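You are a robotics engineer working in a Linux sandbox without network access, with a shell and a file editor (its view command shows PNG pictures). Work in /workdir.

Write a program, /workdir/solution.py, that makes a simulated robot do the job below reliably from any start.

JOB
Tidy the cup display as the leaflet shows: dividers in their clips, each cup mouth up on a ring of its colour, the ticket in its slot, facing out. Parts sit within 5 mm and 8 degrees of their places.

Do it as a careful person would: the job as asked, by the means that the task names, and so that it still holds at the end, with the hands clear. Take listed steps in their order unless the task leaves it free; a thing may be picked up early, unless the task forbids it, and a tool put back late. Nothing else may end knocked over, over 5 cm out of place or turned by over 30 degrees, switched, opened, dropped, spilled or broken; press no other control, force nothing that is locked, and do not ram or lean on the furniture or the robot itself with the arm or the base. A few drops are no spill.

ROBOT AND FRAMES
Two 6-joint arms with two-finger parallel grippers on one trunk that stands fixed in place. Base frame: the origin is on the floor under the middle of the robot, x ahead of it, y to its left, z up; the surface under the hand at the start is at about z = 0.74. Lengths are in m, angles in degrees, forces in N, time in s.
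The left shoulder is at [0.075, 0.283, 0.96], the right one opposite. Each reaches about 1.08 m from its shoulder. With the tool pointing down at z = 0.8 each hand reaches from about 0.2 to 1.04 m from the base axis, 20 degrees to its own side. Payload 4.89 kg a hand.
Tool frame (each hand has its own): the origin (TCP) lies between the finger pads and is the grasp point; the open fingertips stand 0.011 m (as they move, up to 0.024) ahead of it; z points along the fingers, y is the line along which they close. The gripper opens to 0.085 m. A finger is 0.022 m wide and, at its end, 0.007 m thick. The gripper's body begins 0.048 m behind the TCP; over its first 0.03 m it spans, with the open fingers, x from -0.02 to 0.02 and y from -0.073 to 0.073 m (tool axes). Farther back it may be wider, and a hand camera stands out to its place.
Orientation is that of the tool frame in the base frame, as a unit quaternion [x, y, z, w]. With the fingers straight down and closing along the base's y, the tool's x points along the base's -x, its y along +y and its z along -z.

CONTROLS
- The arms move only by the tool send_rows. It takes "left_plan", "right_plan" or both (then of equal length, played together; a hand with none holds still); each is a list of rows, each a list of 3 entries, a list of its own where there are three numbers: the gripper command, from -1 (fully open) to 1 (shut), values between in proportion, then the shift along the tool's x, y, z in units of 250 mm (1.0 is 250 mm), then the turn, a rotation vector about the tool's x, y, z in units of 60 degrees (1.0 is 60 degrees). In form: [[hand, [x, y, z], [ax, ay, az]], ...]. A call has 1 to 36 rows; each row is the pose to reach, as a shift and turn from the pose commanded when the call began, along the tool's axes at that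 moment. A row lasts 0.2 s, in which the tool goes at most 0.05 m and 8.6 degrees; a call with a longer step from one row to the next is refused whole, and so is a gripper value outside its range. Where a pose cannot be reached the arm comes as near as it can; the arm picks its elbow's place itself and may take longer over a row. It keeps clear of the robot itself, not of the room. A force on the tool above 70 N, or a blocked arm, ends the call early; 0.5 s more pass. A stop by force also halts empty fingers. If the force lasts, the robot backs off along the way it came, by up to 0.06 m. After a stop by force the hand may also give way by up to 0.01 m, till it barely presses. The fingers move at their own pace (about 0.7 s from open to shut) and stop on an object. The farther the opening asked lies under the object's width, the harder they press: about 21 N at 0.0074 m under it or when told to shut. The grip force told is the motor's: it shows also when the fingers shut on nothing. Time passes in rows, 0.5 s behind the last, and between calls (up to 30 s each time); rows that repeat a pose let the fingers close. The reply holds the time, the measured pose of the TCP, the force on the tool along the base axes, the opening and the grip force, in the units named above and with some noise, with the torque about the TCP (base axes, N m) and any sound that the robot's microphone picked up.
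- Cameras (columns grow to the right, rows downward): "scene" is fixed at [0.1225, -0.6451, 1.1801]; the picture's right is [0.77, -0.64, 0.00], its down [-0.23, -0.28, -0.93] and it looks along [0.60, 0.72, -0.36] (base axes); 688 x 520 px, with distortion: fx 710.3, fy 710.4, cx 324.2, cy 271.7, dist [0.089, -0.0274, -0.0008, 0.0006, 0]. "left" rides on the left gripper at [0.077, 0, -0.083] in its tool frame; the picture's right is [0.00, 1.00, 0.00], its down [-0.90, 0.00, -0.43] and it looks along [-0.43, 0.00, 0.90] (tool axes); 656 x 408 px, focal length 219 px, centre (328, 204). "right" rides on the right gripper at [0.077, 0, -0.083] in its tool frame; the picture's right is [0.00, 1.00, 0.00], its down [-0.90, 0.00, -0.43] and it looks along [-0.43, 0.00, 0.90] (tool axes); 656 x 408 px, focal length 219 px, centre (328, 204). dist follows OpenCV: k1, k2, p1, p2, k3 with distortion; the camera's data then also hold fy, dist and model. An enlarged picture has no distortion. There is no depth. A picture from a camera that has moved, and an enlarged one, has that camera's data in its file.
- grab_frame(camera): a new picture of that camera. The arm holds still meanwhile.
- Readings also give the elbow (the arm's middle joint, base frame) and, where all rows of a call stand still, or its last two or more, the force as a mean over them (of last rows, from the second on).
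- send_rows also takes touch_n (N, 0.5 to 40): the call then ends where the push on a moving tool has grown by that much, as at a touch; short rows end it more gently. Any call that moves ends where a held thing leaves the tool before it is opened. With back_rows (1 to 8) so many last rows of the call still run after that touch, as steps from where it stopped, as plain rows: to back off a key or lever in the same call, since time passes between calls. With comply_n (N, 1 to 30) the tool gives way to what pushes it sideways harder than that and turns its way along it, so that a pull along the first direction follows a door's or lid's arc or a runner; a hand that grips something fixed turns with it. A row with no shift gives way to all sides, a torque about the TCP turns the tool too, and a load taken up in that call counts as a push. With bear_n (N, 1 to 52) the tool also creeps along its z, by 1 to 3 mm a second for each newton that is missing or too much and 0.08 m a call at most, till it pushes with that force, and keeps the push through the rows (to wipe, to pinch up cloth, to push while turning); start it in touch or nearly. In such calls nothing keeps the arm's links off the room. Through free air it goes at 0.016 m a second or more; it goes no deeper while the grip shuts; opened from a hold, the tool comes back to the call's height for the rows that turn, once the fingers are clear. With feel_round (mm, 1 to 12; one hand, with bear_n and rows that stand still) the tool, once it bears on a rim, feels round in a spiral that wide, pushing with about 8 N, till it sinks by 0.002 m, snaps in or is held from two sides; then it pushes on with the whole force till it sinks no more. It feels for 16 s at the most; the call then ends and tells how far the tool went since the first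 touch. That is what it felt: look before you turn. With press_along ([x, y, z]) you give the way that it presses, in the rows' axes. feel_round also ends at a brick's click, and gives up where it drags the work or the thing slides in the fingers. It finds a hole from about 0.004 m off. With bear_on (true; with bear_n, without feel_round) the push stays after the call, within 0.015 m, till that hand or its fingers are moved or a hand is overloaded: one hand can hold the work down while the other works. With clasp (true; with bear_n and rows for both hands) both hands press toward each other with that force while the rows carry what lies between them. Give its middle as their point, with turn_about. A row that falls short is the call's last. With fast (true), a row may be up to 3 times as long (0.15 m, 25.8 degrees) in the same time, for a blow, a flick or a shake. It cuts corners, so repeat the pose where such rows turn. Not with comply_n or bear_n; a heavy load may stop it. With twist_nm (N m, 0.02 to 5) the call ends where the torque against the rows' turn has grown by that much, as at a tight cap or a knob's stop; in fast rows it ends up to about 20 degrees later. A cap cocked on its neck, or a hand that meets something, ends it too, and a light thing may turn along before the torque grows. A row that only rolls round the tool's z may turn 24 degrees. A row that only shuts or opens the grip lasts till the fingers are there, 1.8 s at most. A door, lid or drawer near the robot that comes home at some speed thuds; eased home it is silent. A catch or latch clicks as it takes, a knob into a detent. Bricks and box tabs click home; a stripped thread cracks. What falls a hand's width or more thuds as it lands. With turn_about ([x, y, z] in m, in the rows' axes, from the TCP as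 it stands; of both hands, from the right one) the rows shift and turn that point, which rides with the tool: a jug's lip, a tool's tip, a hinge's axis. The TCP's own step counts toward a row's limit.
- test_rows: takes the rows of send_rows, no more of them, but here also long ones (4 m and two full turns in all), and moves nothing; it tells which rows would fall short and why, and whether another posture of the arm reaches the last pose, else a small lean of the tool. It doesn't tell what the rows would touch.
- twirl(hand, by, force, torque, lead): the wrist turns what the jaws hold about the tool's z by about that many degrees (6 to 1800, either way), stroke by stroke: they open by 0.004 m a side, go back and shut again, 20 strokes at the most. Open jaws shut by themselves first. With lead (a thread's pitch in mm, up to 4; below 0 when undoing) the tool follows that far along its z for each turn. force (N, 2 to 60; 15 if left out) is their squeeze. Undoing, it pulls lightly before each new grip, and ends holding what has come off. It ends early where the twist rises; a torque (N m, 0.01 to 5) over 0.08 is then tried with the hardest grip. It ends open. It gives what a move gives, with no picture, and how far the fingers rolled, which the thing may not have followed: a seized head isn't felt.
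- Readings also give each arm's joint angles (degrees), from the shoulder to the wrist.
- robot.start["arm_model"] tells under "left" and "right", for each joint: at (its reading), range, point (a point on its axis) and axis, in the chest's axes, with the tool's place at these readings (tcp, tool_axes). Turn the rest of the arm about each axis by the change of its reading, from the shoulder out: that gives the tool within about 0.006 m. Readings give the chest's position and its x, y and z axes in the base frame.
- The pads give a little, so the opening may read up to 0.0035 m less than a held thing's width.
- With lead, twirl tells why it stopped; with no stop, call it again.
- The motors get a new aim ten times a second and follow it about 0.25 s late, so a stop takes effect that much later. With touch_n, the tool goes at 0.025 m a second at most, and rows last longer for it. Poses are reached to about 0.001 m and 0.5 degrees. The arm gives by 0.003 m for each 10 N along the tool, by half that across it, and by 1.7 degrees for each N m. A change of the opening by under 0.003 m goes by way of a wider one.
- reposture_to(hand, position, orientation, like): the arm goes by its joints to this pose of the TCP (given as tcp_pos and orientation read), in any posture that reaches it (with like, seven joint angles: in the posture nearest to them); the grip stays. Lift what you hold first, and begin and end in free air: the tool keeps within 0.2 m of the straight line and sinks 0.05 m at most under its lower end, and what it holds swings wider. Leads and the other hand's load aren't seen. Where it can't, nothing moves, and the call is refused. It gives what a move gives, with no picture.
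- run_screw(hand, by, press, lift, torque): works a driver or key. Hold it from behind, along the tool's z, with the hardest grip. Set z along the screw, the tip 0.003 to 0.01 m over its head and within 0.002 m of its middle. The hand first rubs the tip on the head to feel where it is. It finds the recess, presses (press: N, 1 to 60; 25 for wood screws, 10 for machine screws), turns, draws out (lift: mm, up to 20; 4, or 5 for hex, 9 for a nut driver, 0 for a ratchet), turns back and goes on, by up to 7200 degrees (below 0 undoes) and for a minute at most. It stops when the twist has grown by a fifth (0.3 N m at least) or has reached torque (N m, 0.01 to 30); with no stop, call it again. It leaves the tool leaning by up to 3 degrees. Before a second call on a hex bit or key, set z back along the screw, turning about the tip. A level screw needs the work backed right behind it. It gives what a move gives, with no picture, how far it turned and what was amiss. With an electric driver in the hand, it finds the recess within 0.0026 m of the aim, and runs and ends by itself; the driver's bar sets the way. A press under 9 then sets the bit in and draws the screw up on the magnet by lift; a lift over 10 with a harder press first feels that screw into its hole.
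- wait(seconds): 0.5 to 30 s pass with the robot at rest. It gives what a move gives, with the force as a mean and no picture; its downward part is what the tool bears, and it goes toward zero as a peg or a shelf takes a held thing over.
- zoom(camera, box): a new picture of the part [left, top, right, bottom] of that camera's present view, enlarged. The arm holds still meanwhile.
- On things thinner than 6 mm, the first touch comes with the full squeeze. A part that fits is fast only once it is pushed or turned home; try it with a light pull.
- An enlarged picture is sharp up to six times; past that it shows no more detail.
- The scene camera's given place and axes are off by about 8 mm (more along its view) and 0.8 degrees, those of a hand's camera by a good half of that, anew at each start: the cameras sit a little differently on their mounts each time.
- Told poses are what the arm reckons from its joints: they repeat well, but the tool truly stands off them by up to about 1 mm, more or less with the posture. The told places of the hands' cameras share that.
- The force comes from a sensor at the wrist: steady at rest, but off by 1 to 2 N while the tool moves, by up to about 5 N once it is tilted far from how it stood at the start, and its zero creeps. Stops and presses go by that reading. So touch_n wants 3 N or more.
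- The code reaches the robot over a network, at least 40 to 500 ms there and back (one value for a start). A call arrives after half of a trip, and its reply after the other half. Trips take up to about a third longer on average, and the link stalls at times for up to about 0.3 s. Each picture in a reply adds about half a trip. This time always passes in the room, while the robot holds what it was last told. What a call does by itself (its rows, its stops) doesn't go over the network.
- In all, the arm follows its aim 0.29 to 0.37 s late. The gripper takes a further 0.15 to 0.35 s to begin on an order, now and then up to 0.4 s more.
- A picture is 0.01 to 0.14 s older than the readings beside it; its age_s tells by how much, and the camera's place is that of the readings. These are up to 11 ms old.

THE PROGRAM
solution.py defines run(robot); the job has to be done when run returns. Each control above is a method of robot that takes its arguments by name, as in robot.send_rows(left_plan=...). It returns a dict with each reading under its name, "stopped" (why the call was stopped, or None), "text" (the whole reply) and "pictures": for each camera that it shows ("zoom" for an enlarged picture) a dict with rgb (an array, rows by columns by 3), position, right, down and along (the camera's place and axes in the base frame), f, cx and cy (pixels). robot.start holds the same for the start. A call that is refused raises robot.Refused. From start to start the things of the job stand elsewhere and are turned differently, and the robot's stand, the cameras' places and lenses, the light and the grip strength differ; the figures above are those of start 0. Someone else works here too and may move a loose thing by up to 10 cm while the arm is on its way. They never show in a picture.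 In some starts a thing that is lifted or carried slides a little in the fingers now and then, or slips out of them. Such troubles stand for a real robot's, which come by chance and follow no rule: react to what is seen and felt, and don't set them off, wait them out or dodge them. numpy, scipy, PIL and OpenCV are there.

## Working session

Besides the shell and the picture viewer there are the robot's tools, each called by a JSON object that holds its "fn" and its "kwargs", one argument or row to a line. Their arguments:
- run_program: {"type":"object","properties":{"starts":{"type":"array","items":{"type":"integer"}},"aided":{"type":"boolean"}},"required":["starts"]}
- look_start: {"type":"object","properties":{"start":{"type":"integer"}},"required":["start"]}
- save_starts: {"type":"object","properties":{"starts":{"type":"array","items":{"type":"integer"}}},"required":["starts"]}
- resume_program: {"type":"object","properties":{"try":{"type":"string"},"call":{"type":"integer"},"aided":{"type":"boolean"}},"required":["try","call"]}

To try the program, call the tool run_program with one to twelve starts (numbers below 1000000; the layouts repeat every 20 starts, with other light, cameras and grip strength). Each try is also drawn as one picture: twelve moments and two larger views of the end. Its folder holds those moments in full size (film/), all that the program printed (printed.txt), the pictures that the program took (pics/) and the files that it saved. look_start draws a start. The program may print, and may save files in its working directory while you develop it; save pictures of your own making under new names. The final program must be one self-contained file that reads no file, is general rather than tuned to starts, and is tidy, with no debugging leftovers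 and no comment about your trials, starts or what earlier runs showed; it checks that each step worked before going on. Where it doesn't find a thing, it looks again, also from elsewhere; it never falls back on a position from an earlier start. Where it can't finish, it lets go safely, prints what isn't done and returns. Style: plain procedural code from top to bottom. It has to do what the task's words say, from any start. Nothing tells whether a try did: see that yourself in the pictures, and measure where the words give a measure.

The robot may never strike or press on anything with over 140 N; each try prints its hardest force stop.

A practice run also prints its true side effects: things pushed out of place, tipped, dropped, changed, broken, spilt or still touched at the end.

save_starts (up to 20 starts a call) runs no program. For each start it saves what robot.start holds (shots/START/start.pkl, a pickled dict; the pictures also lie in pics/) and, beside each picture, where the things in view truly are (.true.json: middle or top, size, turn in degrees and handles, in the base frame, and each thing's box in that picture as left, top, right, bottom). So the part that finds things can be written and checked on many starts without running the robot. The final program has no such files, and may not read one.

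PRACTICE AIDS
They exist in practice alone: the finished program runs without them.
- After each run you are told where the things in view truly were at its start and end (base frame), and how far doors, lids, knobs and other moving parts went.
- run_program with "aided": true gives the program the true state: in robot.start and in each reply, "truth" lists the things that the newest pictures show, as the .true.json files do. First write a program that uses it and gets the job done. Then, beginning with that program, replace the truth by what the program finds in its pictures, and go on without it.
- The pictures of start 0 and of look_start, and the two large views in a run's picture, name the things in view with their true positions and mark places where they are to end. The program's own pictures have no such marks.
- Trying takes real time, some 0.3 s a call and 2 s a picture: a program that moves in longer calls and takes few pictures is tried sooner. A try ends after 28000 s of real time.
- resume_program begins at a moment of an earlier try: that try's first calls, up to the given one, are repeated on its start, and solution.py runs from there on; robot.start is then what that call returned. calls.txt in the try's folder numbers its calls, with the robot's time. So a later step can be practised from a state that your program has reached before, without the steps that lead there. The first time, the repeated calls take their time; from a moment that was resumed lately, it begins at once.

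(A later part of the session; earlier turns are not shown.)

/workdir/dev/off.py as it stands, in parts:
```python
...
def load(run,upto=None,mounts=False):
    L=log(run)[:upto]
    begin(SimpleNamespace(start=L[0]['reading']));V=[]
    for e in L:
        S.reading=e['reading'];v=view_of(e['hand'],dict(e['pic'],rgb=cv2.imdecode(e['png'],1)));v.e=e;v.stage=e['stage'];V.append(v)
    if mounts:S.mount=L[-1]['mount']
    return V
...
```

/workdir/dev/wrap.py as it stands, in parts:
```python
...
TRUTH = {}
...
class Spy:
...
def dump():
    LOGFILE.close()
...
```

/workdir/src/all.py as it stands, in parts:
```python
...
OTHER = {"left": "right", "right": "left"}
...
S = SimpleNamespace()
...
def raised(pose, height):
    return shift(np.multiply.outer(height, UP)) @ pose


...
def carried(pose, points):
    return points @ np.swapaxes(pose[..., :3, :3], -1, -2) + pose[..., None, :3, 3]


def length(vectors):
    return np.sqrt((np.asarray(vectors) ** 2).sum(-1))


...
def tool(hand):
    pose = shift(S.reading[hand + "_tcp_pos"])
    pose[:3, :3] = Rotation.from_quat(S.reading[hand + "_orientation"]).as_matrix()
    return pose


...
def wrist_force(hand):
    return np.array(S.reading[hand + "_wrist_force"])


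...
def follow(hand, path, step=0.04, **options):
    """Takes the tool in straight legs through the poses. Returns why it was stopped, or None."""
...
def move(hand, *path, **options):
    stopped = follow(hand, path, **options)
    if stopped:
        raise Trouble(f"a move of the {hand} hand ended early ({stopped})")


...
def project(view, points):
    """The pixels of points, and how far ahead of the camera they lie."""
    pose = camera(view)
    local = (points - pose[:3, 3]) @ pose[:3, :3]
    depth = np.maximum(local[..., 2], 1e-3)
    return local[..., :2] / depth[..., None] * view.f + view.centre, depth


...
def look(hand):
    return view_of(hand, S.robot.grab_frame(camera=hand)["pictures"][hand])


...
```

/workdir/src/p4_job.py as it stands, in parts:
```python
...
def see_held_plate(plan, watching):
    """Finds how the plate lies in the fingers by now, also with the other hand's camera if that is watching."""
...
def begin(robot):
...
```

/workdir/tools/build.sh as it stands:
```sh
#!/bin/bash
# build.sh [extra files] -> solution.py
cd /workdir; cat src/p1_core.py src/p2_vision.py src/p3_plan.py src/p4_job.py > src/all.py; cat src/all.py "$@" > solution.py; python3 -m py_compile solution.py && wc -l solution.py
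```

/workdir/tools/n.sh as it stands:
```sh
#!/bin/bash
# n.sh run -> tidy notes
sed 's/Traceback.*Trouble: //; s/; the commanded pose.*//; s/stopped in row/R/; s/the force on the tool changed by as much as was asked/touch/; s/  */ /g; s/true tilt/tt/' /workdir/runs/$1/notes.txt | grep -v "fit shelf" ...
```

{"fn": "run_program", "kwargs": {
  "starts": [5,6,7,9,10,13,15,18,19],
  "aided": true
}}

```text
start 5: the program ran to its end; ended at 953 s after 435 calls; force stops 0; side effects: none; picture: runs/020_start5/film.png
truly, at the start (base frame, m): cup display shelf middle [0.636, 0.084, 0.766], turned -92.0 degrees; shelf divider middle [0.665, -0.2, 0.791], turned 0.0 degrees; shelf divider middle [0.665, -0.245, 0.791], turned 0.0 degrees; cup price ticket middle [0.645, -0.29, 0.767], turned -180.0 degrees; blue paper cup middle [0.547, 0.26, 0.765], turned -91.0 degrees; orange paper cup middle [0.734, 0.525, 0.771], turned 12.0 degrees; green paper cup middle [0.544, 0.398, 0.771], turned 164.0 degrees; blue paper cup middle [0.663, 0.414, 0.765], turned -179.0 degrees; orange paper cup middle [0.706, 0.274, 0.765], turned 2.0 degrees; green paper cup middle [0.794, 0.401, 0.765], turned -111.0 degrees; green paper cup middle [0.45, -0.019, 0.765], turned -133.0 degrees; blue paper cup middle [0.543, -0.113, 0.771], turned -11.0 degrees; orange paper cup middle [0.684, -0.11, 0.765], turned 73.0 degrees
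truly, at the end (base frame, m): cup display shelf middle [0.636, 0.084, 0.766], turned -92.0 degrees; shelf divider middle [0.649, 0.193, 0.797], turned -2.0 degrees; shelf divider middle [0.641, -0.025, 0.797], turned -2.0 degrees; cup price ticket middle [0.523, 0.088, 0.773], turned -92.0 degrees; blue paper cup middle [0.575, 0.019, 0.783], turned -91.0 degrees; orange paper cup middle [0.711, 0.082, 0.783], turned -27.0 degrees; green paper cup middle [0.712, 0.15, 0.783], turned 144.0 degrees; blue paper cup middle [0.642, 0.017, 0.783], turned 107.0 degrees; orange paper cup middle [0.577, 0.085, 0.783], turned -53.0 degrees; green paper cup middle [0.579, 0.152, 0.783], turned -171.0 degrees; green paper cup middle [0.647, 0.15, 0.783], turned -151.0 degrees; blue paper cup middle [0.71, 0.014, 0.783], turned -8.0 degrees; orange paper cup middle [0.644, 0.083, 0.783], turned 107.0 degrees; square pole middle [0.555, -0.58, 0.788], turned -90.0 degrees; name plate middle [0.555, -0.46, 0.764], turned -90.0 degrees; top rail middle [0.645, -0.49, 0.758], turned -90.0 degrees
Looking round again: the blue cup has left the fingers.
The display is tidy.
sim 952.8 real 1154 calls 435 views 104 MB 326

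start 6: the program ran to its end; ended at 895 s after 485 calls; force stops 0; side effects: none; picture: runs/020_start6/film.png
truly, at the start (base frame, m): cup display shelf middle [0.669, 0.014, 0.766], turned -89.0 degrees; shelf divider middle [0.665, -0.25, 0.791], turned 0.0 degrees; shelf divider middle [0.665, -0.295, 0.791], turned 0.0 degrees; cup price ticket middle [0.645, -0.34, 0.767], turned -180.0 degrees; blue paper cup middle [0.468, 0.16, 0.765], turned -37.0 degrees; orange paper cup middle [0.461, 0.33, 0.771], turned -91.0 degrees; green paper cup middle [0.648, 0.205, 0.771], turned -52.0 degrees; blue paper cup middle [0.66, 0.351, 0.765], turned -154.0 degrees; orange paper cup middle [0.745, 0.214, 0.765], turned -3.0 degrees; green paper cup middle [0.772, 0.345, 0.765], turned -140.0 degrees; green paper cup middle [0.621, -0.169, 0.765], turned -103.0 degrees; blue paper cup middle [0.412, -0.121, 0.771], turned 133.0 degrees; orange paper cup middle [0.749, -0.172, 0.765], turned 72.0 degrees
truly, at the end (base frame, m): cup display shelf middle [0.669, 0.014, 0.766], turned -89.0 degrees; shelf divider middle [0.676, 0.123, 0.797], turned 1.0 degrees; shelf divider middle [0.681, -0.095, 0.797], turned 1.0 degrees; cup price ticket middle [0.556, 0.012, 0.773], turned -89.0 degrees; blue paper cup middle [0.68, -0.052, 0.783], turned -48.0 degrees; orange paper cup middle [0.745, 0.016, 0.783], turned -119.0 degrees; green paper cup middle [0.743, 0.083, 0.783], turned -56.0 degrees; blue paper cup middle [0.613, -0.054, 0.783], turned -118.0 degrees; orange paper cup middle [0.612, 0.012, 0.783], turned 70.0 degrees; green paper cup middle [0.677, 0.082, 0.783], turned 100.0 degrees; green paper cup middle [0.611, 0.08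, 0.783], turned -126.0 degrees; blue paper cup middle [0.746, -0.052, 0.783], turned 128.0 degrees; orange paper cup middle [0.678, 0.014, 0.783], turned 53.0 degrees; name plate middle [0.555, -0.51, 0.764], turned -90.0 degrees; square pole middle [0.555, -0.63, 0.788], turned -90.0 degrees; top rail middle [0.645, -0.54, 0.758], turned -90.0 degrees
The display is tidy.
sim 894.9 real 1104 calls 485 views 102 MB 324

start 7: the program ran to its end; ended at 801 s after 465 calls; force stops 0; side effects: none; picture: runs/020_start7/film.png
truly, at the start (base frame, m): cup display shelf middle [0.562, 0.113, 0.766], turned 178.0 degrees; shelf divider middle [0.665, -0.15, 0.791], turned 0.0 degrees; shelf divider middle [0.665, -0.195, 0.791], turned 0.0 degrees; cup price ticket middle [0.645, -0.24, 0.767], turned -180.0 degrees; blue paper cup middle [0.522, 0.299, 0.765], turned -61.0 degrees; orange paper cup middle [0.409, 0.417, 0.771], turned 127.0 degrees; green paper cup middle [0.664, 0.306, 0.771], turned -63.0 degrees; blue paper cup middle [0.658, 0.433, 0.765], turned -174.0 degrees; orange paper cup middle [0.77, 0.317, 0.765], turned -10.0 degrees; green paper cup middle [0.829, 0.448, 0.765], turned -93.0 degrees; green paper cup middle [0.511, -0.082, 0.765], turned -114.0 degrees; blue paper cup middle [0.655, -0.077, 0.771], turned 163.0 degrees; orange paper cup middle [0.768, -0.052, 0.765], turned 86.0 degrees; name plate middle [0.555, -0.41, 0.764], turned -90.0 degrees; cup display leaflet middle [0.926, 0.142, 0.873], turned -90.0 degrees
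truly, at the end (base frame, m): cup display shelf middle [0.562, 0.113, 0.766], turned 178.0 degrees; shelf divider middle [0.672, 0.101, 0.797], turned 88.0 degrees; shelf divider middle [0.453, 0.107, 0.797], turned 88.0 degrees; cup price ticket middle [0.565, 0.226, 0.773], turned 179.0 degrees; blue paper cup middle [0.494, 0.107, 0.783], turned -123.0 degrees; orange paper cup middle [0.559, 0.038, 0.783], turned 82.0 degrees; green paper cup middle [0.627, 0.035, 0.783], turned -90.0 degrees; blue paper cup middle [0.496, 0.173, 0.783], turned 156.0 degrees; orange paper cup middle [0.561, 0.105, 0.783], turned -23.0 degrees; green paper cup middle [0.63, 0.169, 0.783], turned -140.0 degrees; green paper cup middle [0.628, 0.102, 0.783], turned -84.0 degrees; blue paper cup middle [0.492, 0.039, 0.783], turned 165.0 degrees; orange paper cup middle [0.563, 0.172, 0.783], turned 169.0 degrees; square pole middle [0.555, -0.53, 0.788], turned -90.0 degrees; name plate middle [0.555, -0.41, 0.764], turned -90.0 degrees; top rail middle [0.645, -0.44, 0.758], turned -90.0 degrees
The display is tidy.
sim 800.7 real 1047 calls 465 views 106 MB 401

start 9: the program ran to its end; ended at 826 s after 501 calls; force stops 0; side effects: none; picture: runs/020_start9/film.png
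truly, at the start (base frame, m): cup display shelf middle [0.621, 0.021, 0.766], turned -89.0 degrees; shelf divider middle [0.665, -0.25, 0.791], turned 0.0 degrees; shelf divider middle [0.665, -0.295, 0.791], turned 0.0 degrees; cup price ticket middle [0.645, -0.34, 0.767], turned -180.0 degrees; blue paper cup middle [0.524, 0.204, 0.765], turned -92.0 degrees; orange paper cup middle [0.445, 0.363, 0.771], turned 45.0 degrees; green paper cup middle [0.659, 0.213, 0.771], turned -51.0 degrees; blue paper cup middle [0.536, 0.339, 0.765], turned -174.0 degrees; orange paper cup middle [0.755, 0.209, 0.765], turned 26.0 degrees; green paper cup middle [0.8, 0.323, 0.765], turned -141.0 degrees; green paper cup middle [0.556, -0.177, 0.765], turned -97.0 degrees; blue paper cup middle [0.667, -0.165, 0.771], turned -20.0 degrees; orange paper cup middle [0.762, -0.175, 0.765], turned 80.0 degrees; name plate middle [0.555, -0.51, 0.764], turned -90.0 degrees; figure cassette middle [0.74, -0.54, 0.796], turned -90.0 degrees; top rail middle [0.645, -0.54, 0.758], turned -90.0 degrees
truly, at the end (base frame, m): cup display shelf middle [0.621, 0.022, 0.766], turned -89.0 degrees; shelf divider middle [0.629, 0.131, 0.797], turned 1.0 degrees; shelf divider middle [0.631, -0.087, 0.797], turned 1.0 degrees; cup price ticket middle [0.507, 0.02, 0.773], turned -89.0 degrees; blue paper cup middle [0.631, -0.045, 0.783], turned -109.0 degrees; orange paper cup middle [0.697, 0.022, 0.783], turned 19.0 degrees; green paper cup middle [0.695, 0.088, 0.783], turned -73.0 degrees; blue paper cup middle [0.564, -0.047, 0.783], turned 108.0 degrees; orange paper cup middle [0.63, 0.02, 0.783], turned -80.0 degrees; green paper cup middle [0.629, 0.087, 0.783], turned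 161.0 degrees; green paper cup middle [0.562, 0.088, 0.783], turned -99.0 degrees; blue paper cup middle [0.698, -0.046, 0.783], turned -15.0 degrees; orange paper cup middle [0.565, 0.02, 0.783], turned 39.0 degrees; name plate middle [0.555, -0.51, 0.764], turned -90.0 degrees; square pole middle [0.555, -0.63, 0.788], turned -90.0 degrees; top rail middle [0.645, -0.54, 0.758], turned -90.0 degrees
Looking round again: the divider does not go in.
The display is tidy.
sim 826.1 real 1093 calls 501 views 134 MB 324

start 10: the program ran to its end; ended at 751 s after 425 calls; force stops 0; side effects: none; picture: runs/020_start10/film.png
truly, at the start (base frame, m): cup display shelf middle [0.614, 0.015, 0.766], turned -88.0 degrees; shelf divider middle [0.665, -0.25, 0.791], turned 0.0 degrees; shelf divider middle [0.665, -0.295, 0.791], turned 0.0 degrees; cup price ticket middle [0.645, -0.34, 0.767], turned -180.0 degrees; blue paper cup middle [0.521, 0.219, 0.765], turned -41.0 degrees; orange paper cup middle [0.528, 0.327, 0.771], turned 118.0 degrees; green paper cup middle [0.663, 0.21, 0.771], turned -50.0 degrees; blue paper cup middle [0.641, 0.354, 0.765], turned -149.0 degrees; orange paper cup middle [0.767, 0.23, 0.765], turned -20.0 degrees; green paper cup middle [0.786, 0.357, 0.765], turned -137.0 degrees; green paper cup middle [0.428, -0.122, 0.765], turned -71.0 degrees; blue paper cup middle [0.648, -0.173, 0.771], turned -22.0 degrees; orange paper cup middle [0.743, -0.198, 0.765], turned 78.0 degrees; name plate middle [0.555, -0.51, 0.764], turned -90.0 degrees; figure cassette middle [0.74, -0.54, 0.796], turned -90.0 degrees; top rail middle [0.645, -0.54, 0.758], turned -90.0 degrees
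truly, at the end (base frame, m): cup display shelf middle [0.614, 0.015, 0.766], turned -88.0 degrees; shelf divider middle [0.619, 0.125, 0.797], turned 3.0 degrees; shelf divider middle [0.627, -0.094, 0.797], turned 3.0 degrees; cup price ticket middle [0.501, 0.011, 0.773], turned -88.0 degrees; blue paper cup middle [0.626, -0.051, 0.783], turned -118.0 degrees; orange paper cup middle [0.689, 0.02, 0.783], turned 93.0 degrees; green paper cup middle [0.687, 0.086, 0.783], turned -54.0 degrees; blue paper cup middle [0.559, -0.054, 0.783], turned 143.0 degrees; orange paper cup middle [0.555, 0.013, 0.783], turned -69.0 degrees; green paper cup middle [0.552, 0.079, 0.783], turned 127.0 degrees; green paper cup middle [0.62, 0.082, 0.783], turned -57.0 degrees; blue paper cup middle [0.692, -0.047, 0.783], turned -10.0 degrees; orange paper cup middle [0.622, 0.017, 0.783], turned 56.0 degrees; name plate middle [0.555, -0.51, 0.764], turned -90.0 degrees; square pole middle [0.555, -0.63, 0.788], turned -90.0 degrees; top rail middle [0.645, -0.54, 0.758], turned -90.0 degrees
The display is tidy.
sim 751.0 real 990 calls 425 views 96 MB 323

start 13: the program ran to its end; ended at 1158 s after 624 calls; force stops 0; side effects: none; picture: runs/020_start13/film.png
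truly, at the start (base frame, m): cup display shelf middle [0.671, 0.072, 0.766], turned 176.0 degrees; shelf divider middle [0.665, -0.2, 0.791], turned 0.0 degrees; shelf divider middle [0.665, -0.245, 0.791], turned 0.0 degrees; cup price ticket middle [0.645, -0.29, 0.767], turned -180.0 degrees; blue paper cup middle [0.457, 0.147, 0.765], turned -101.0 degrees; orange paper cup middle [0.529, 0.386, 0.771], turned 119.0 degrees; green paper cup middle [0.663, 0.263, 0.771], turned -43.0 degrees; blue paper cup middle [0.661, 0.402, 0.765], turned -161.0 degrees; orange paper cup middle [0.788, 0.286, 0.765], turned -1.0 degrees; green paper cup middle [0.834, 0.397, 0.765], turned -89.0 degrees; green paper cup middle [0.541, -0.111, 0.765], turned -71.0 degrees; blue paper cup middle [0.645, -0.121, 0.771], turned -17.0 degrees; orange paper cup middle [0.742, -0.131, 0.765], turned 94.0 degrees; name plate middle [0.555, -0.46, 0.764], turned -90.0 degrees; cup display leaflet middle [0.934, 0.07, 0.873], turned -90.0 degrees; figure cassette middle [0.74, -0.49, 0.796], turned -90.0 degrees
truly, at the end (base frame, m): cup display shelf middle [0.671, 0.072, 0.766], turned 176.0 degrees; shelf divider middle [0.779, 0.056, 0.797], turned 86.0 degrees; shelf divider middle [0.56, 0.07, 0.797], turned 86.0 degrees; cup price ticket middle [0.679, 0.185, 0.773], turned 176.0 degrees; blue paper cup middle [0.603, 0.068, 0.783], turned -25.0 degrees; orange paper cup middle [0.665, -0.002, 0.783], turned 81.0 degrees; green paper cup middle [0.732, -0.008, 0.783], turned -64.0 degrees; blue paper cup middle [0.607, 0.136, 0.783], turned 101.0 degrees; orange paper cup middle [0.675, 0.131, 0.783], turned 95.0 degrees; green paper cup middle [0.741, 0.126, 0.783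], turned -106.0 degrees; green paper cup middle [0.736, 0.058, 0.783], turned -104.0 degrees; blue paper cup middle [0.598, 0.002, 0.783], turned -16.0 degrees; orange paper cup middle [0.67, 0.064, 0.783], turned -175.0 degrees; square pole middle [0.555, -0.58, 0.788], turned -90.0 degrees; name plate middle [0.555, -0.46, 0.764], turned -90.0 degrees; top rail middle [0.645, -0.49, 0.758], turned -90.0 degrees
Looking round again: the divider does not go in.
Looking round again: the orange cup has left the fingers.
Looking round again: the blue cup did not stay as it was set down.
The display is tidy.
sim 1157.7 real 1375 calls 624 views 164 MB 323

start 15: the program ran to its end; ended at 793 s after 428 calls; force stops 0; side effects: none; picture: runs/020_start15/film.png
truly, at the start (base frame, m): cup display shelf middle [0.606, 0.071, 0.766], turned 180.0 degrees; shelf divider middle [0.715, -0.2, 0.791], turned 0.0 degrees; shelf divider middle [0.715, -0.245, 0.791], turned 0.0 degrees; cup price ticket middle [0.695, -0.29, 0.767], turned -180.0 degrees; blue paper cup middle [0.585, 0.25, 0.765], turned -66.0 degrees; orange paper cup middle [0.641, 0.493, 0.771], turned 71.0 degrees; green paper cup middle [0.701, 0.263, 0.771], turned 49.0 degrees; blue paper cup middle [0.654, 0.364, 0.765], turned -137.0 degrees; orange paper cup middle [0.789, 0.245, 0.765], turned -4.0 degrees; green paper cup middle [0.804, 0.38, 0.765], turned -146.0 degrees; green paper cup middle [0.609, -0.118, 0.765], turned -93.0 degrees; blue paper cup middle [0.717, -0.108, 0.771], turned -22.0 degrees; orange paper cup middle [0.808, -0.12, 0.765], turned 80.0 degrees; name plate middle [0.605, -0.46, 0.764], turned -90.0 degrees; top rail middle [0.695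, -0.49, 0.758], turned -90.0 degrees; figure cassette middle [0.79, -0.49, 0.796], turned -90.0 degrees
truly, at the end (base frame, m): cup display shelf middle [0.606, 0.071, 0.766], turned 180.0 degrees; shelf divider middle [0.496, 0.062, 0.797], turned 90.0 degrees; shelf divider middle [0.715, 0.061, 0.797], turned 90.0 degrees; cup price ticket middle [0.606, 0.184, 0.773], turned -180.0 degrees; blue paper cup middle [0.538, 0.062, 0.783], turned -32.0 degrees; orange paper cup middle [0.607, -0.004, 0.783], turned 26.0 degrees; green paper cup middle [0.672, -0.006, 0.783], turned 27.0 degrees; blue paper cup middle [0.54, 0.129, 0.783], turned -171.0 degrees; orange paper cup middle [0.607, 0.062, 0.783], turned -49.0 degrees; green paper cup middle [0.673, 0.062, 0.783], turned 147.0 degrees; green paper cup middle [0.675, 0.13, 0.783], turned -58.0 degrees; blue paper cup middle [0.539, -0.005, 0.783], turned -30.0 degrees; orange paper cup middle [0.605, 0.13, 0.783], turned 79.0 degrees; square pole middle [0.605, -0.58, 0.788], turned -90.0 degrees; name plate middle [0.605, -0.46, 0.764], turned -90.0 degrees; top rail middle [0.695, -0.49, 0.758], turned -90.0 degrees
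Looking round again: the green cup has left the fingers.
The display is tidy.
sim 793.1 real 1026 calls 428 views 104 MB 323

start 18: the program ran to its end; ended at 870 s after 441 calls; force stops 0; side effects: none; picture: runs/020_start18/film.png
truly, at the start (base frame, m): cup display shelf middle [0.758, 0.066, 0.766], turned -89.0 degrees; shelf divider middle [0.765, -0.2, 0.791], turned 0.0 degrees; shelf divider middle [0.765, -0.245, 0.791], turned 0.0 degrees; cup price ticket middle [0.745, -0.29, 0.767], turned -180.0 degrees; blue paper cup middle [0.563, 0.166, 0.765], turned -55.0 degrees; orange paper cup middle [0.889, 0.482, 0.771], turned -143.0 degrees; green paper cup middle [0.722, 0.265, 0.771], turned -54.0 degrees; blue paper cup middle [0.74, 0.374, 0.765], turned -156.0 degrees; orange paper cup middle [0.865, 0.272, 0.765], turned -2.0 degrees; green paper cup middle [0.865, 0.363, 0.765], turned -111.0 degrees; green paper cup middle [0.539, -0.071, 0.765], turned -97.0 degrees; blue paper cup middle [0.684, -0.114, 0.771], turned -109.0 degrees; orange paper cup middle [0.835, -0.119, 0.765], turned 90.0 degrees; name plate middle [0.655, -0.46, 0.764], turned -90.0 degrees
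truly, at the end (base frame, m): cup display shelf middle [0.758, 0.066, 0.766], turned -89.0 degrees; shelf divider middle [0.764, 0.176, 0.797], turned 1.0 degrees; shelf divider middle [0.77, -0.043, 0.797], turned 1.0 degrees; cup price ticket middle [0.644, 0.064, 0.773], turned -89.0 degrees; blue paper cup middle [0.768, -0.001, 0.783], turned -48.0 degrees; orange paper cup middle [0.833, 0.068, 0.783], turned -174.0 degrees; green paper cup middle [0.831, 0.134, 0.783], turned -60.0 degrees; blue paper cup middle [0.7, -0.002, 0.783], turned 154.0 degrees; orange paper cup middle [0.767, 0.066, 0.783], turned -19.0 degrees; green paper cup middle [0.698, 0.131, 0.783], turned 160.0 degrees; green paper cup middle [0.765, 0.132, 0.783], turned -108.0 degrees; blue paper cup middle [0.834, 0.001, 0.783], turned -107.0 degrees; orange paper cup middle [0.702, 0.064, 0.783], turned 89.0 degrees; name plate middle [0.655, -0.46, 0.764], turned -90.0 degrees; top rail middle [0.745, -0.49, 0.758], turned -90.0 degrees
The display is tidy.
sim 870.0 real 1078 calls 441 views 99 MB 323

start 19: the program ran to its end; ended at 974 s after 467 calls; force stops 0; side effects: none; picture: runs/020_start19/film.png
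truly, at the start (base frame, m): cup display shelf middle [0.605, 0.022, 0.766], turned 93.0 degrees; shelf divider middle [0.665, -0.25, 0.791], turned 0.0 degrees; shelf divider middle [0.665, -0.295, 0.791], turned 0.0 degrees; cup price ticket middle [0.645, -0.34, 0.767], turned -180.0 degrees; blue paper cup middle [0.545, 0.26, 0.765], turned -65.0 degrees; orange paper cup middle [0.541, 0.373, 0.771], turned 101.0 degrees; green paper cup middle [0.656, 0.212, 0.771], turned -45.0 degrees; blue paper cup middle [0.652, 0.341, 0.765], turned -173.0 degrees; orange paper cup middle [0.748, 0.228, 0.765], turned 7.0 degrees; green paper cup middle [0.843, 0.311, 0.765], turned -107.0 degrees; green paper cup middle [0.564, -0.184, 0.765], turned -90.0 degrees; blue paper cup middle [0.664, -0.163, 0.771], turned -25.0 degrees; orange paper cup middle [0.758, -0.17, 0.765], turned 80.0 degrees; cup display leaflet middle [0.913, -0.017, 0.873], turned -89.0 degrees; figure cassette middle [0.74, -0.54, 0.796], turned -90.0 degrees; name plate middle [0.555, -0.51, 0.764], turned -90.0 degrees
truly, at the end (base frame, m): cup display shelf middle [0.605, 0.022, 0.766], turned 93.0 degrees; shelf divider middle [0.602, -0.087, 0.797], turned 3.0 degrees; shelf divider middle [0.591, 0.131, 0.797], turned 3.0 degrees; cup price ticket middle [0.72, 0.028, 0.773], turned 93.0 degrees; blue paper cup middle [0.594, 0.088, 0.783], turned -107.0 degrees; orange paper cup middle [0.529, 0.019, 0.783], turned 61.0 degrees; green paper cup middle [0.535, -0.049, 0.783], turned -69.0 degrees; blue paper cup middle [0.659, 0.092, 0.783], turned 118.0 degrees; orange paper cup middle [0.597, 0.022, 0.783], turned 73.0 degrees; green paper cup middle [0.667, -0.041, 0.783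], turned -117.0 degrees; green paper cup middle [0.601, -0.044, 0.783], turned -97.0 degrees; blue paper cup middle [0.525, 0.085, 0.783], turned -1.0 degrees; orange paper cup middle [0.662, 0.025, 0.783], turned -134.0 degrees; name plate middle [0.555, -0.51, 0.764], turned -90.0 degrees; square pole middle [0.555, -0.63, 0.788], turned -90.0 degrees; top rail middle [0.645, -0.54, 0.758], turned -90.0 degrees
Looking round again: the orange cup has left the fingers.
The display is tidy.
sim 973.9 real 1167 calls 467 views 107 MB 323
```

```bash
cd /workdir; tools/n.sh 020_start9 150 | grep -v "STOCK\|fit " | head -44; echo; tools/n.sh 020_start13 150 | grep -v "STOCK\|fit " | head -30
```

```text
[c42 v21 t86] calib 0.2387279070320102 [0.6299 0.0209 0.7526] 0.676420250228111
[c42 v21 t86] == TAKE divider right lean 0 final 1 goal [0.629 0.131 0.798] tilt 0 score -0.3 at [ 665. -250.8 791.7] tilt 0.1 | err [-0. -0.8 0.7] tt
[c48 v22 t116] gripped 0.0027 20.1 under 0
[c53 v24 t126] held (True,) 0.0027 20.2 at [630. 131. 864.3] tilt 0.3 | err [0. 0. 1.3] tt 0 yaw 1.0
[c56 v26 t128] held (True,) 0.0027 19.9 at [627.7 131.9 843.7] tilt 0.3 | err [-0.3 -0.1 1.7] tt 0 yaw 1.0
[c58 v26 t129] !! R 1 (right hand): touch
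[c61 v28 t132] held (True,) 0.0027 19.6 at [629.2 131.5 844.8] tilt 2.9 | err [-0.8 -0.5 1.8] tt 3 yaw 1.0
[c63 v28 t134] !! R 1 (right hand): touch
[c66 v30 t136] held (True,) 0.0027 20.1 at [629.5 131.9 844.4] tilt 3.0 | err [-0.5 -0.1 1.4] tt 3 yaw 1.0
[c68 v30 t138] !! R 2 (right hand): touch
[c71 v32 t141] held (True,) 0.0027 20.1 at [632.5 131.2 844.1] tilt 11.3 | err [-0.5 -0.8 1.1] tt 11 yaw 0.0
[c73 v32 t143] !! R 2 (right hand): touch
[c76 v34 t147] held (True,) 0.0027 20.4 at [626.1 131. 844.4] tilt 4.3 | err [-0.9 -1. 1.4] tt 4 yaw 1.0
[c78 v34 t148] !! R 2 (right hand): touch
[c81 v36 t152] held (True,) 0.0027 19.8 at [633.7 131.3 844.7] tilt 10.9 | err [-0.3 -0.7 0.7] tt 11 yaw 1.0
[c83 v36 t154] !! R 2 (right hand): touch
[c86 v38 t158] held (True,) 0.0027 19.3 at [624.3 132.1 844.8] tilt 4.0 | err [-0.7 0.1 0.8] tt 4 yaw 0.0
[c89 v40 t160] held (True,) 0.0027 19.7 at [632.5 131.4 843.9] tilt 0.4 | err [-0.5 -0.6 0.9] tt 1 yaw 1.0
[c91 v40 t161] !! R 2 (right hand): touch
[c94 v42 t165] held (True,) 0.0027 19.9 at [634.1 131.2 844.2] tilt 11.5 | err [ 0.1 -0.8 1.2] tt 12 yaw 1.0
[c97 v44 t167] held (True,) 0.0027 19.8 at [624.8 131.7 844.1] tilt 0.0 | err [-0.2 -0.3 1.1] tt 0 yaw 1.0
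[c99 v44 t169] !! R 2 (right hand): touch
[c100 v44 t173] TROUBLE the divider does not go in | 
[c105 v46 t182] held (True,) 0.0027 19.8 at [ 665.7 -250.1 851.5] tilt 4.5 | err [-0.3 -1.1 0.5] tt 4 yaw 0.0
[c108 v48 t184] held (True,) 0.0027 19.5 at [ 665.1 -250.6 837.7] tilt 0.5 | err [-0.9 -0.6 0.7] tt 0 yaw 0.0
[c110 v48 t186] !! R 2 (right hand): touch
[c110 v48 t189] letgo 0.0027 19.7 [ 0.3 -0.6 1. ] [-0.1 0.1 -0.5]
[c114 v50 t192] done at [ 664.6 -250.1 791.7] tilt 0.6 | err [-0.4 -0.1 0.7] tt 0 yaw 0.0 [-0.4 0.5 0.1]
[c138 v60 t241] == TAKE divider right lean 0 final 1 goal [0.629 0.131 0.798] tilt 0 score -1.1 at [ 665.5 -250.5 791.2] tilt 0.1 | err [ 0.5 -0.5 0.2
[c144 v61 t254] gripped 0.0027 19.9 under 0
[c149 v63 t264] held (True,) 0.0027 19.9 at [627. 131.2 863.3] tilt 0.2 | err [ 0. -0.8 1.3] tt 0 yaw 1.0
[c152 v65 t265] held (True,) 0.0027 20.3 at [628.3 131.5 843.3] tilt 0.3 | err [-0.7 -0.5 1.3] tt 0 yaw 1.0
[c154 v65 t267] !! R 1 (right hand): touch
[c157 v67 t270] held (True,) 0.0027 19.9 at [630. 130.9 844.5] tilt 3.3 | err [-0. -0.1 1.5] tt 3 yaw 1.0
[c159 v67 t271] !! R 2 (right hand): touch
[c159 v67 t274] letgo 0.0027 20.3 [ 0. -0.3 0.4] [0.2 0.4 0.6]
[c163 v69 t277] done at [629.1 129. 796.9] tilt 0.5 | err [ 0.1 -2. -0.1] tt 2 yaw 1.0 [ 0.5 -2.4 -0.8]
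[c163 v69 t277] == TAKE divider right lean 0 final 1 goal [ 0.631 -0.09 0.798] tilt 0 score -0.1 at [ 665.5 -296.5 790.6] tilt 0.4 | err [ 0.5 -1.5 -0
[c170 v70 t294] gripped 0.0027 19.8 under 0
[c175 v72 t303] held (True,) 0.0027 19.5 at [630.3 -89.1 863.1] tilt 0.3 | err [ 0.3 -0.1 1.1] tt 0 yaw 1.0
[c178 v74 t305] held (True,) 0.0027 20.4 at [631.4 -89.1 844.2] tilt 0.2 | err [ 0.4 -0.1 1.2] tt 0 yaw 0.0
[c180 v74 t307] !! R 2 (right hand): touch
[c180 v74 t310] letgo 0.0027 19.7 [0.3 0. 0.9] [0.3 0.7 0.9]
[c184 v76 t313] done at [631.5 -88.1 797.8] tilt 2.3 | err [ 0.5 -1.1 0.8] tt 2 yaw 1.0 [0.3 1.5 0.2]

[c42 v21 t93] calib 0.1497602588262765 [0.6696 0.0632 0.7519] -94.27387664832385
[c42 v21 t93] == TAKE divider right lean 0 final 1 goal [0.78 0.055 0.797] tilt 0 score -0.6 at [ 664.5 -200. 791. ] tilt 0.1 | err [-0.5 0. 0. ] tt 0
[c48 v22 t124] gripped 0.0029 24.3 under 0
[c53 v24 t135] held (True,) 0.0029 23.9 at [780.1 54.5 861.6] tilt 0.1 | err [ 0.1 -0.5 -0.4] tt 0 yaw 85.0
[c56 v26 t138] held (True,) 0.0029 23.4 at [780.5 55.4 843.1] tilt 0.1 | err [0.5 0.4 0.1] tt 0 yaw 85.0
[c58 v26 t140] !! None ['right hand out of reach, approached as far as the arm can: row 2 (row 2: the arm would meet the other arm; short by 0.006 m a
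[c61 v28 t144] held (True,) 0.0029 23.6 at [779.7 55. 842.3] tilt 0.2 | err [-0.3 -0. 0.3] tt 0 yaw 86.0
[c63 v28 t146] !! None ['right hand out of reach, approached as far as the arm can: row 2 (row 2: the arm would meet the other arm; short by 0.005 m a
[c66 v30 t150] held (True,) 0.0029 24.1 at [780.1 54.7 842.5] tilt 0.1 | err [ 0.1 -0.3 -0.5] tt 0 yaw 86.0
[c68 v30 t153] !! R 2 (right hand): touch
[c71 v32 t157] held (True,) 0.0029 23.5 at [779.6 57. 844.2] tilt 2.4 | err [-0.4 -0. 0.2] tt 2 yaw 86.0
[c73 v32 t159] !! R 2 (right hand): touch
[c76 v34 t163] held (True,) 0.0029 23.7 at [780. 50.3 844.2] tilt 10.8 | err [0. 0.3 0.2] tt 11 yaw 86.0
[c78 v34 t165] !! R 2 (right hand): touch
[c81 v36 t170] held (True,) 0.0029 23.8 at [779.6 58.6 843.5] tilt 3.6 | err [-0.4 -0.4 -0.5] tt 4 yaw 86.0
[c84 v38 t172] held (True,) 0.0029 23.9 at [779. 52.6 843.1] tilt 0.1 | err [-0. -0.4 0.1] tt 0 yaw 86.0
[c86 v38 t174] !! R 2 (right hand): touch
[c89 v40 t178] held (True,) 0.0029 24.1 at [779.5 48.6 843.4] tilt 11.5 | err [ 0.5 -0.4 0.4] tt 11 yaw 86.0
[c92 v42 t180] held (True,) 0.0029 23.9 at [780. 59. 842.8] tilt 0.3 | err [-0. 0. -0.2] tt 0 yaw 86.0
[c94 v42 t183] !! R 2 (right hand): touch
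[c97 v44 t187] held (True,) 0.0029 23.8 at [779.1 59.7 843.1] tilt 3.5 | err [ 0.1 -0.3 0.1] tt 3 yaw 86.0
[c100 v46 t189] held (True,) 0.0029 23.8 at [779.7 51.3 843. ] tilt 0.1 | err [-0.3 0.3 0. ] tt 0 yaw 86.0
[c102 v46 t192] !! R 2 (right hand): touch
[c103 v46 t195] TROUBLE the divider does not go in | 
[c108 v48 t204] held (True,) 0.0029 23.8 at [ 660.7 -200.5 881.5] tilt 11.8 | err [-0.3 -0.5 -0.5] tt 12 yaw 0.0
[c111 v50 t207] held (True,) 0.0029 23.8 at [ 665.1 -200. 837.1] tilt 0.1 | err [ 0.1 0. -0.9] tt 0 yaw 0.0
[c113 v50 t212] letgo 0.0029 24.1 [-0.3 0.9 5.1] [ 0.7 0. -0.7]
[c117 v52 t217] done at [ 665. -199.4 790.7] tilt 0.5 | err [ 0. 0.6 -0.3] tt 0 yaw 0.0 [ 0.5 0.4 -0.3]
[c142 v62 t273] == TAKE divider left lean 0 final 1 goal [0.78 0.055 0.797] tilt 0 score -1.1 at [ 664.6 -199.7 791.2] tilt 0.3 | err [-0.4 0.3 0.2] t
[c149 v63 t297] gripped 0.0029 23.9 under 0
```

```bash
cd /workdir; cat > dev/resume.py <<'E'
def restore(robot, run, call):
    f = open(f'/workdir/runs/{run}/log.pkl', 'rb'); best = None
    try:
        while True:
            e = pickle.load(f)
            if e['call'] <= call: best = e
    except EOFError: pass
    begin(Spy(robot)); vars(S).update(pickle.loads(best['state']))
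    S.reading = dict(best['reading'], **{k: v for k, v in robot.start.items() if k != 'pictures'})
    return best
def truth_of(name, near):
    return min((t for t in TRUTH['last'] if name in t['name']), key=lambda t: length(np.array(t['centre']) - near))
E
cat > dev/run_ins.py <<'E'
def run(robot):
    restore(robot, '020_start9', 55)
    plan = S.holding; hand, helper = plan.hand, OTHER[plan.hand]
    see_held_plate(plan, True)
    put = plan.goal @ plan.hold
    move(hand, raised(put, 0.046))
    calm = None
    for h in (0.046, 0.04, 0.036, 0.032, 0.028, 0.024, 0.02, 0.017, 0.014, 0.011, 0.008, 0.004, 0):
        follow(hand, [raised(put, h)], step=0.004)
        S.reading = S.robot.wait(seconds=0.5)
        f = np.r_[wrist_force(hand), S.reading[hand + '_wrist_torque']]
        calm = f if calm is None else calm
        v = look(helper); t = truth_of('divider', plan.goal[:3, 3])
        print(h, np.round((tool(hand)[:3, 3] - put[:3, 3]) * 1000, 1), np.round(f - calm, 2), t['centre'], t['tilt'], t['yaw'])
        if h in (0.032, 0.02, 0.014, 0.004) or abs(f - calm)[2] > 8:
            for i, x in enumerate((-0.1, 0.1)):
                uv = project(v, carried(plan.goal, np.array([[x, 0, -0.025]])))[0][0]
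                box = [int(uv[0] - 50), int(uv[1] - 40), int(uv[0] + 50), int(uv[1] + 40)]
                r = S.robot.zoom(camera=helper, box=box)
                cv2.imwrite(f'z_{int(h*1000):02d}_{i}.png', r['pictures']['zoom']['rgb'][:, :, ::-1])
        if abs(f - calm)[2] > 8: break
    dump()
E
tools/build.sh dev/wrap.py dev/resume.py dev/run_ins.py
```

```text
1522 solution.py
```

{"fn": "resume_program", "kwargs": {
  "try": "020_start9",
  "call": 56,
  "aided": true
}}

```text
start 9: the program crashed; ended at 139 s after 16 calls; force stops 0; side effects: rows divider is still touched; picture: runs/021_start9/film.png
truly, at the start (base frame, m): cup display shelf middle [0.621, 0.021, 0.766], turned -89.0 degrees; shelf divider middle [0.665, -0.25, 0.791], turned 0.0 degrees; shelf divider middle [0.665, -0.295, 0.791], turned 0.0 degrees; cup price ticket middle [0.645, -0.34, 0.767], turned -180.0 degrees; blue paper cup middle [0.524, 0.204, 0.765], turned -92.0 degrees; orange paper cup middle [0.445, 0.363, 0.771], turned 45.0 degrees; green paper cup middle [0.659, 0.213, 0.771], turned -51.0 degrees; blue paper cup middle [0.536, 0.339, 0.765], turned -174.0 degrees; orange paper cup middle [0.755, 0.209, 0.765], turned 26.0 degrees; green paper cup middle [0.8, 0.323, 0.765], turned -141.0 degrees; green paper cup middle [0.556, -0.177, 0.765], turned -97.0 degrees; blue paper cup middle [0.667, -0.165, 0.771], turned -20.0 degrees; orange paper cup middle [0.762, -0.175, 0.765], turned 80.0 degrees; name plate middle [0.555, -0.51, 0.764], turned -90.0 degrees; figure cassette middle [0.74, -0.54, 0.796], turned -90.0 degrees; top rail middle [0.645, -0.54, 0.758], turned -90.0 degrees
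truly, at the end (base frame, m): cup display shelf middle [0.621, 0.021, 0.766], turned -89.0 degrees; shelf divider middle [0.629, 0.133, 0.828], turned 1.0 degrees; shelf divider middle [0.665, -0.295, 0.791], turned 0.0 degrees; cup price ticket middle [0.645, -0.34, 0.767], turned -180.0 degrees; blue paper cup middle [0.524, 0.204, 0.765], turned -92.0 degrees; orange paper cup middle [0.445, 0.363, 0.771], turned 45.0 degrees; green paper cup middle [0.659, 0.213, 0.771], turned -51.0 degrees; blue paper cup middle [0.536, 0.339, 0.765], turned -174.0 degrees; orange paper cup middle [0.755, 0.209, 0.765], turned 26.0 degrees; green paper cup middle [0.8, 0.323, 0.765], turned -141.0 degrees; green paper cup middle [0.556, -0.177, 0.765], turned -97.0 degrees; blue paper cup middle [0.667, -0.165, 0.771], turned -20.0 degrees; orange paper cup middle [0.762, -0.175, 0.765], turned 80.0 degrees; cup display leaflet middle [0.934, 0.02, 0.873], turned -90.0 degrees
0.046 [ 0.4  0.7 45.7] [0. 0. 0. 0. 0. 0.] [0.629, 0.133, 0.842] 0 1.0
0.04 [-0.1 -0.3 39.7] [-0.2  -0.1   0.3   0.02 -0.06  0.  ] [0.629, 0.132, 0.836] 0 1.0
0.036 [ 0.1 -0.4 36.5] [ 0.1  -0.4   0.1   0.05  0.    0.01] [0.629, 0.131, 0.833] 0 1.0
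0.032 [-0.2  0.6 31.5] [-0.6  -0.3   0.2   0.03 -0.04  0.02] [0.629, 0.133, 0.828] 0 1.0
Traceback (most recent call last):
  File "solution.py", line 1519, in run
    r = S.robot.zoom(camera=helper, box=box)
  File "solution.py", line 1471, in call
    r = getattr(self.robot, name)(**kw); self.calls += 1
Refused: -44 is not a number from 0 to 408
```

```bash
cd /workdir; python3 - <<'E'
s=open('dev/run_ins.py').read()
s=s.replace("                box = [","                uv = np.clip(uv, [50, 40], [606, 368])\n                box = [")
open('dev/run_ins.py','w').write(s)
E
tools/build.sh dev/wrap.py dev/resume.py dev/run_ins.py
```

```text
1523 solution.py
```

{"fn": "resume_program", "kwargs": {
  "try": "020_start9",
  "call": 56,
  "aided": true
}}

```text
start 9: the program ran to its end; ended at 152 s after 36 calls; force stops 0; side effects: rows divider is still touched; picture: runs/022_start9/film.png
truly, at the start (base frame, m): cup display shelf middle [0.621, 0.021, 0.766], turned -89.0 degrees; shelf divider middle [0.665, -0.25, 0.791], turned 0.0 degrees; shelf divider middle [0.665, -0.295, 0.791], turned 0.0 degrees; cup price ticket middle [0.645, -0.34, 0.767], turned -180.0 degrees; blue paper cup middle [0.524, 0.204, 0.765], turned -92.0 degrees; orange paper cup middle [0.445, 0.363, 0.771], turned 45.0 degrees; green paper cup middle [0.659, 0.213, 0.771], turned -51.0 degrees; blue paper cup middle [0.536, 0.339, 0.765], turned -174.0 degrees; orange paper cup middle [0.755, 0.209, 0.765], turned 26.0 degrees; green paper cup middle [0.8, 0.323, 0.765], turned -141.0 degrees; green paper cup middle [0.556, -0.177, 0.765], turned -97.0 degrees; blue paper cup middle [0.667, -0.165, 0.771], turned -20.0 degrees; orange paper cup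 middle [0.762, -0.175, 0.765], turned 80.0 degrees; name plate middle [0.555, -0.51, 0.764], turned -90.0 degrees; figure cassette middle [0.74, -0.54, 0.796], turned -90.0 degrees; top rail middle [0.645, -0.54, 0.758], turned -90.0 degrees
truly, at the end (base frame, m): cup display shelf middle [0.621, 0.022, 0.766], turned -89.0 degrees; shelf divider middle [0.631, 0.132, 0.817], turned 1.0 degrees; shelf divider middle [0.665, -0.295, 0.791], turned 0.0 degrees; cup price ticket middle [0.645, -0.34, 0.767], turned -180.0 degrees; blue paper cup middle [0.524, 0.204, 0.765], turned -92.0 degrees; orange paper cup middle [0.445, 0.363, 0.771], turned 45.0 degrees; green paper cup middle [0.659, 0.213, 0.771], turned -51.0 degrees; blue paper cup middle [0.536, 0.339, 0.765], turned -174.0 degrees; orange paper cup middle [0.755, 0.209, 0.765], turned 26.0 degrees; green paper cup middle [0.8, 0.323, 0.765], turned -141.0 degrees; green paper cup middle [0.556, -0.177, 0.765], turned -97.0 degrees; blue paper cup middle [0.667, -0.165, 0.771], turned -20.0 degrees; orange paper cup middle [0.762, -0.175, 0.765], turned 80.0 degrees; cup display leaflet middle [0.934, 0.02, 0.873], turned -90.0 degrees
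0.046 [-0.1 -0.2 46.6] [0. 0. 0. 0. 0. 0.] [0.629, 0.132, 0.843] 0 1.0
0.04 [ 0.5  0.8 39.6] [-0.4  -0.1   0.6   0.02 -0.07  0.01] [0.63, 0.132, 0.837] 1 1.0
0.036 [-0.5 -0.  37.8] [-2.   -0.4   3.4  -0.02 -0.18 -0.02] [0.629, 0.132, 0.835] 1 1.0
0.032 [-2.5  0.1 32.1] [-7.6  -0.8   6.    0.01 -0.01 -0.02] [0.627, 0.132, 0.83] 4 0.0
0.028 [ 2.2 -0.7 27.2] [-1.8   0.3   2.9  -0.04 -0.35  0.02] [0.633, 0.131, 0.825] 7 1.0
0.024 [ 0.4  0.4 23.6] [-0.4  -0.4   2.1  -0.08 -0.31  0.  ] [0.631, 0.132, 0.822] 9 1.0
0.02 [-0.5  0.1 20.3] [-0.8  -0.6   3.2  -0.05 -0.23  0.04] [0.631, 0.132, 0.819] 10 1.0
0.017 [-0.5 -0.  18.3] [-2.5  -0.3   5.7   0.03 -0.13  0.04] [0.631, 0.132, 0.817] 11 1.0
0.014 [ 0.   0.5 18. ] [-4.   -0.1  12.6  -0.02 -0.06  0.01] [0.631, 0.132, 0.817] 12 1.0
```

```bash
cd /workdir; ls runs/022_start9 | head -20; python3 - <<'E'
import cv2,numpy as np
ims=[cv2.imread(f'runs/022_start9/z_{h}_{i}.png') for h in (32,14) for i in (0,1)]
ims=[cv2.resize(i,(600,480)) for i in ims]
cv2.imwrite('view/z.png',np.vstack([np.hstack(ims[:2]),np.hstack(ims[2:])]))
E
```

```text
calls.txt
film
film.png
log.pkl
notes.txt
pics
printed.txt
solution.py
z_14_0.png
z_14_1.png
z_20_0.png
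z_20_1.png
z_32_0.png
z_32_1.png
```

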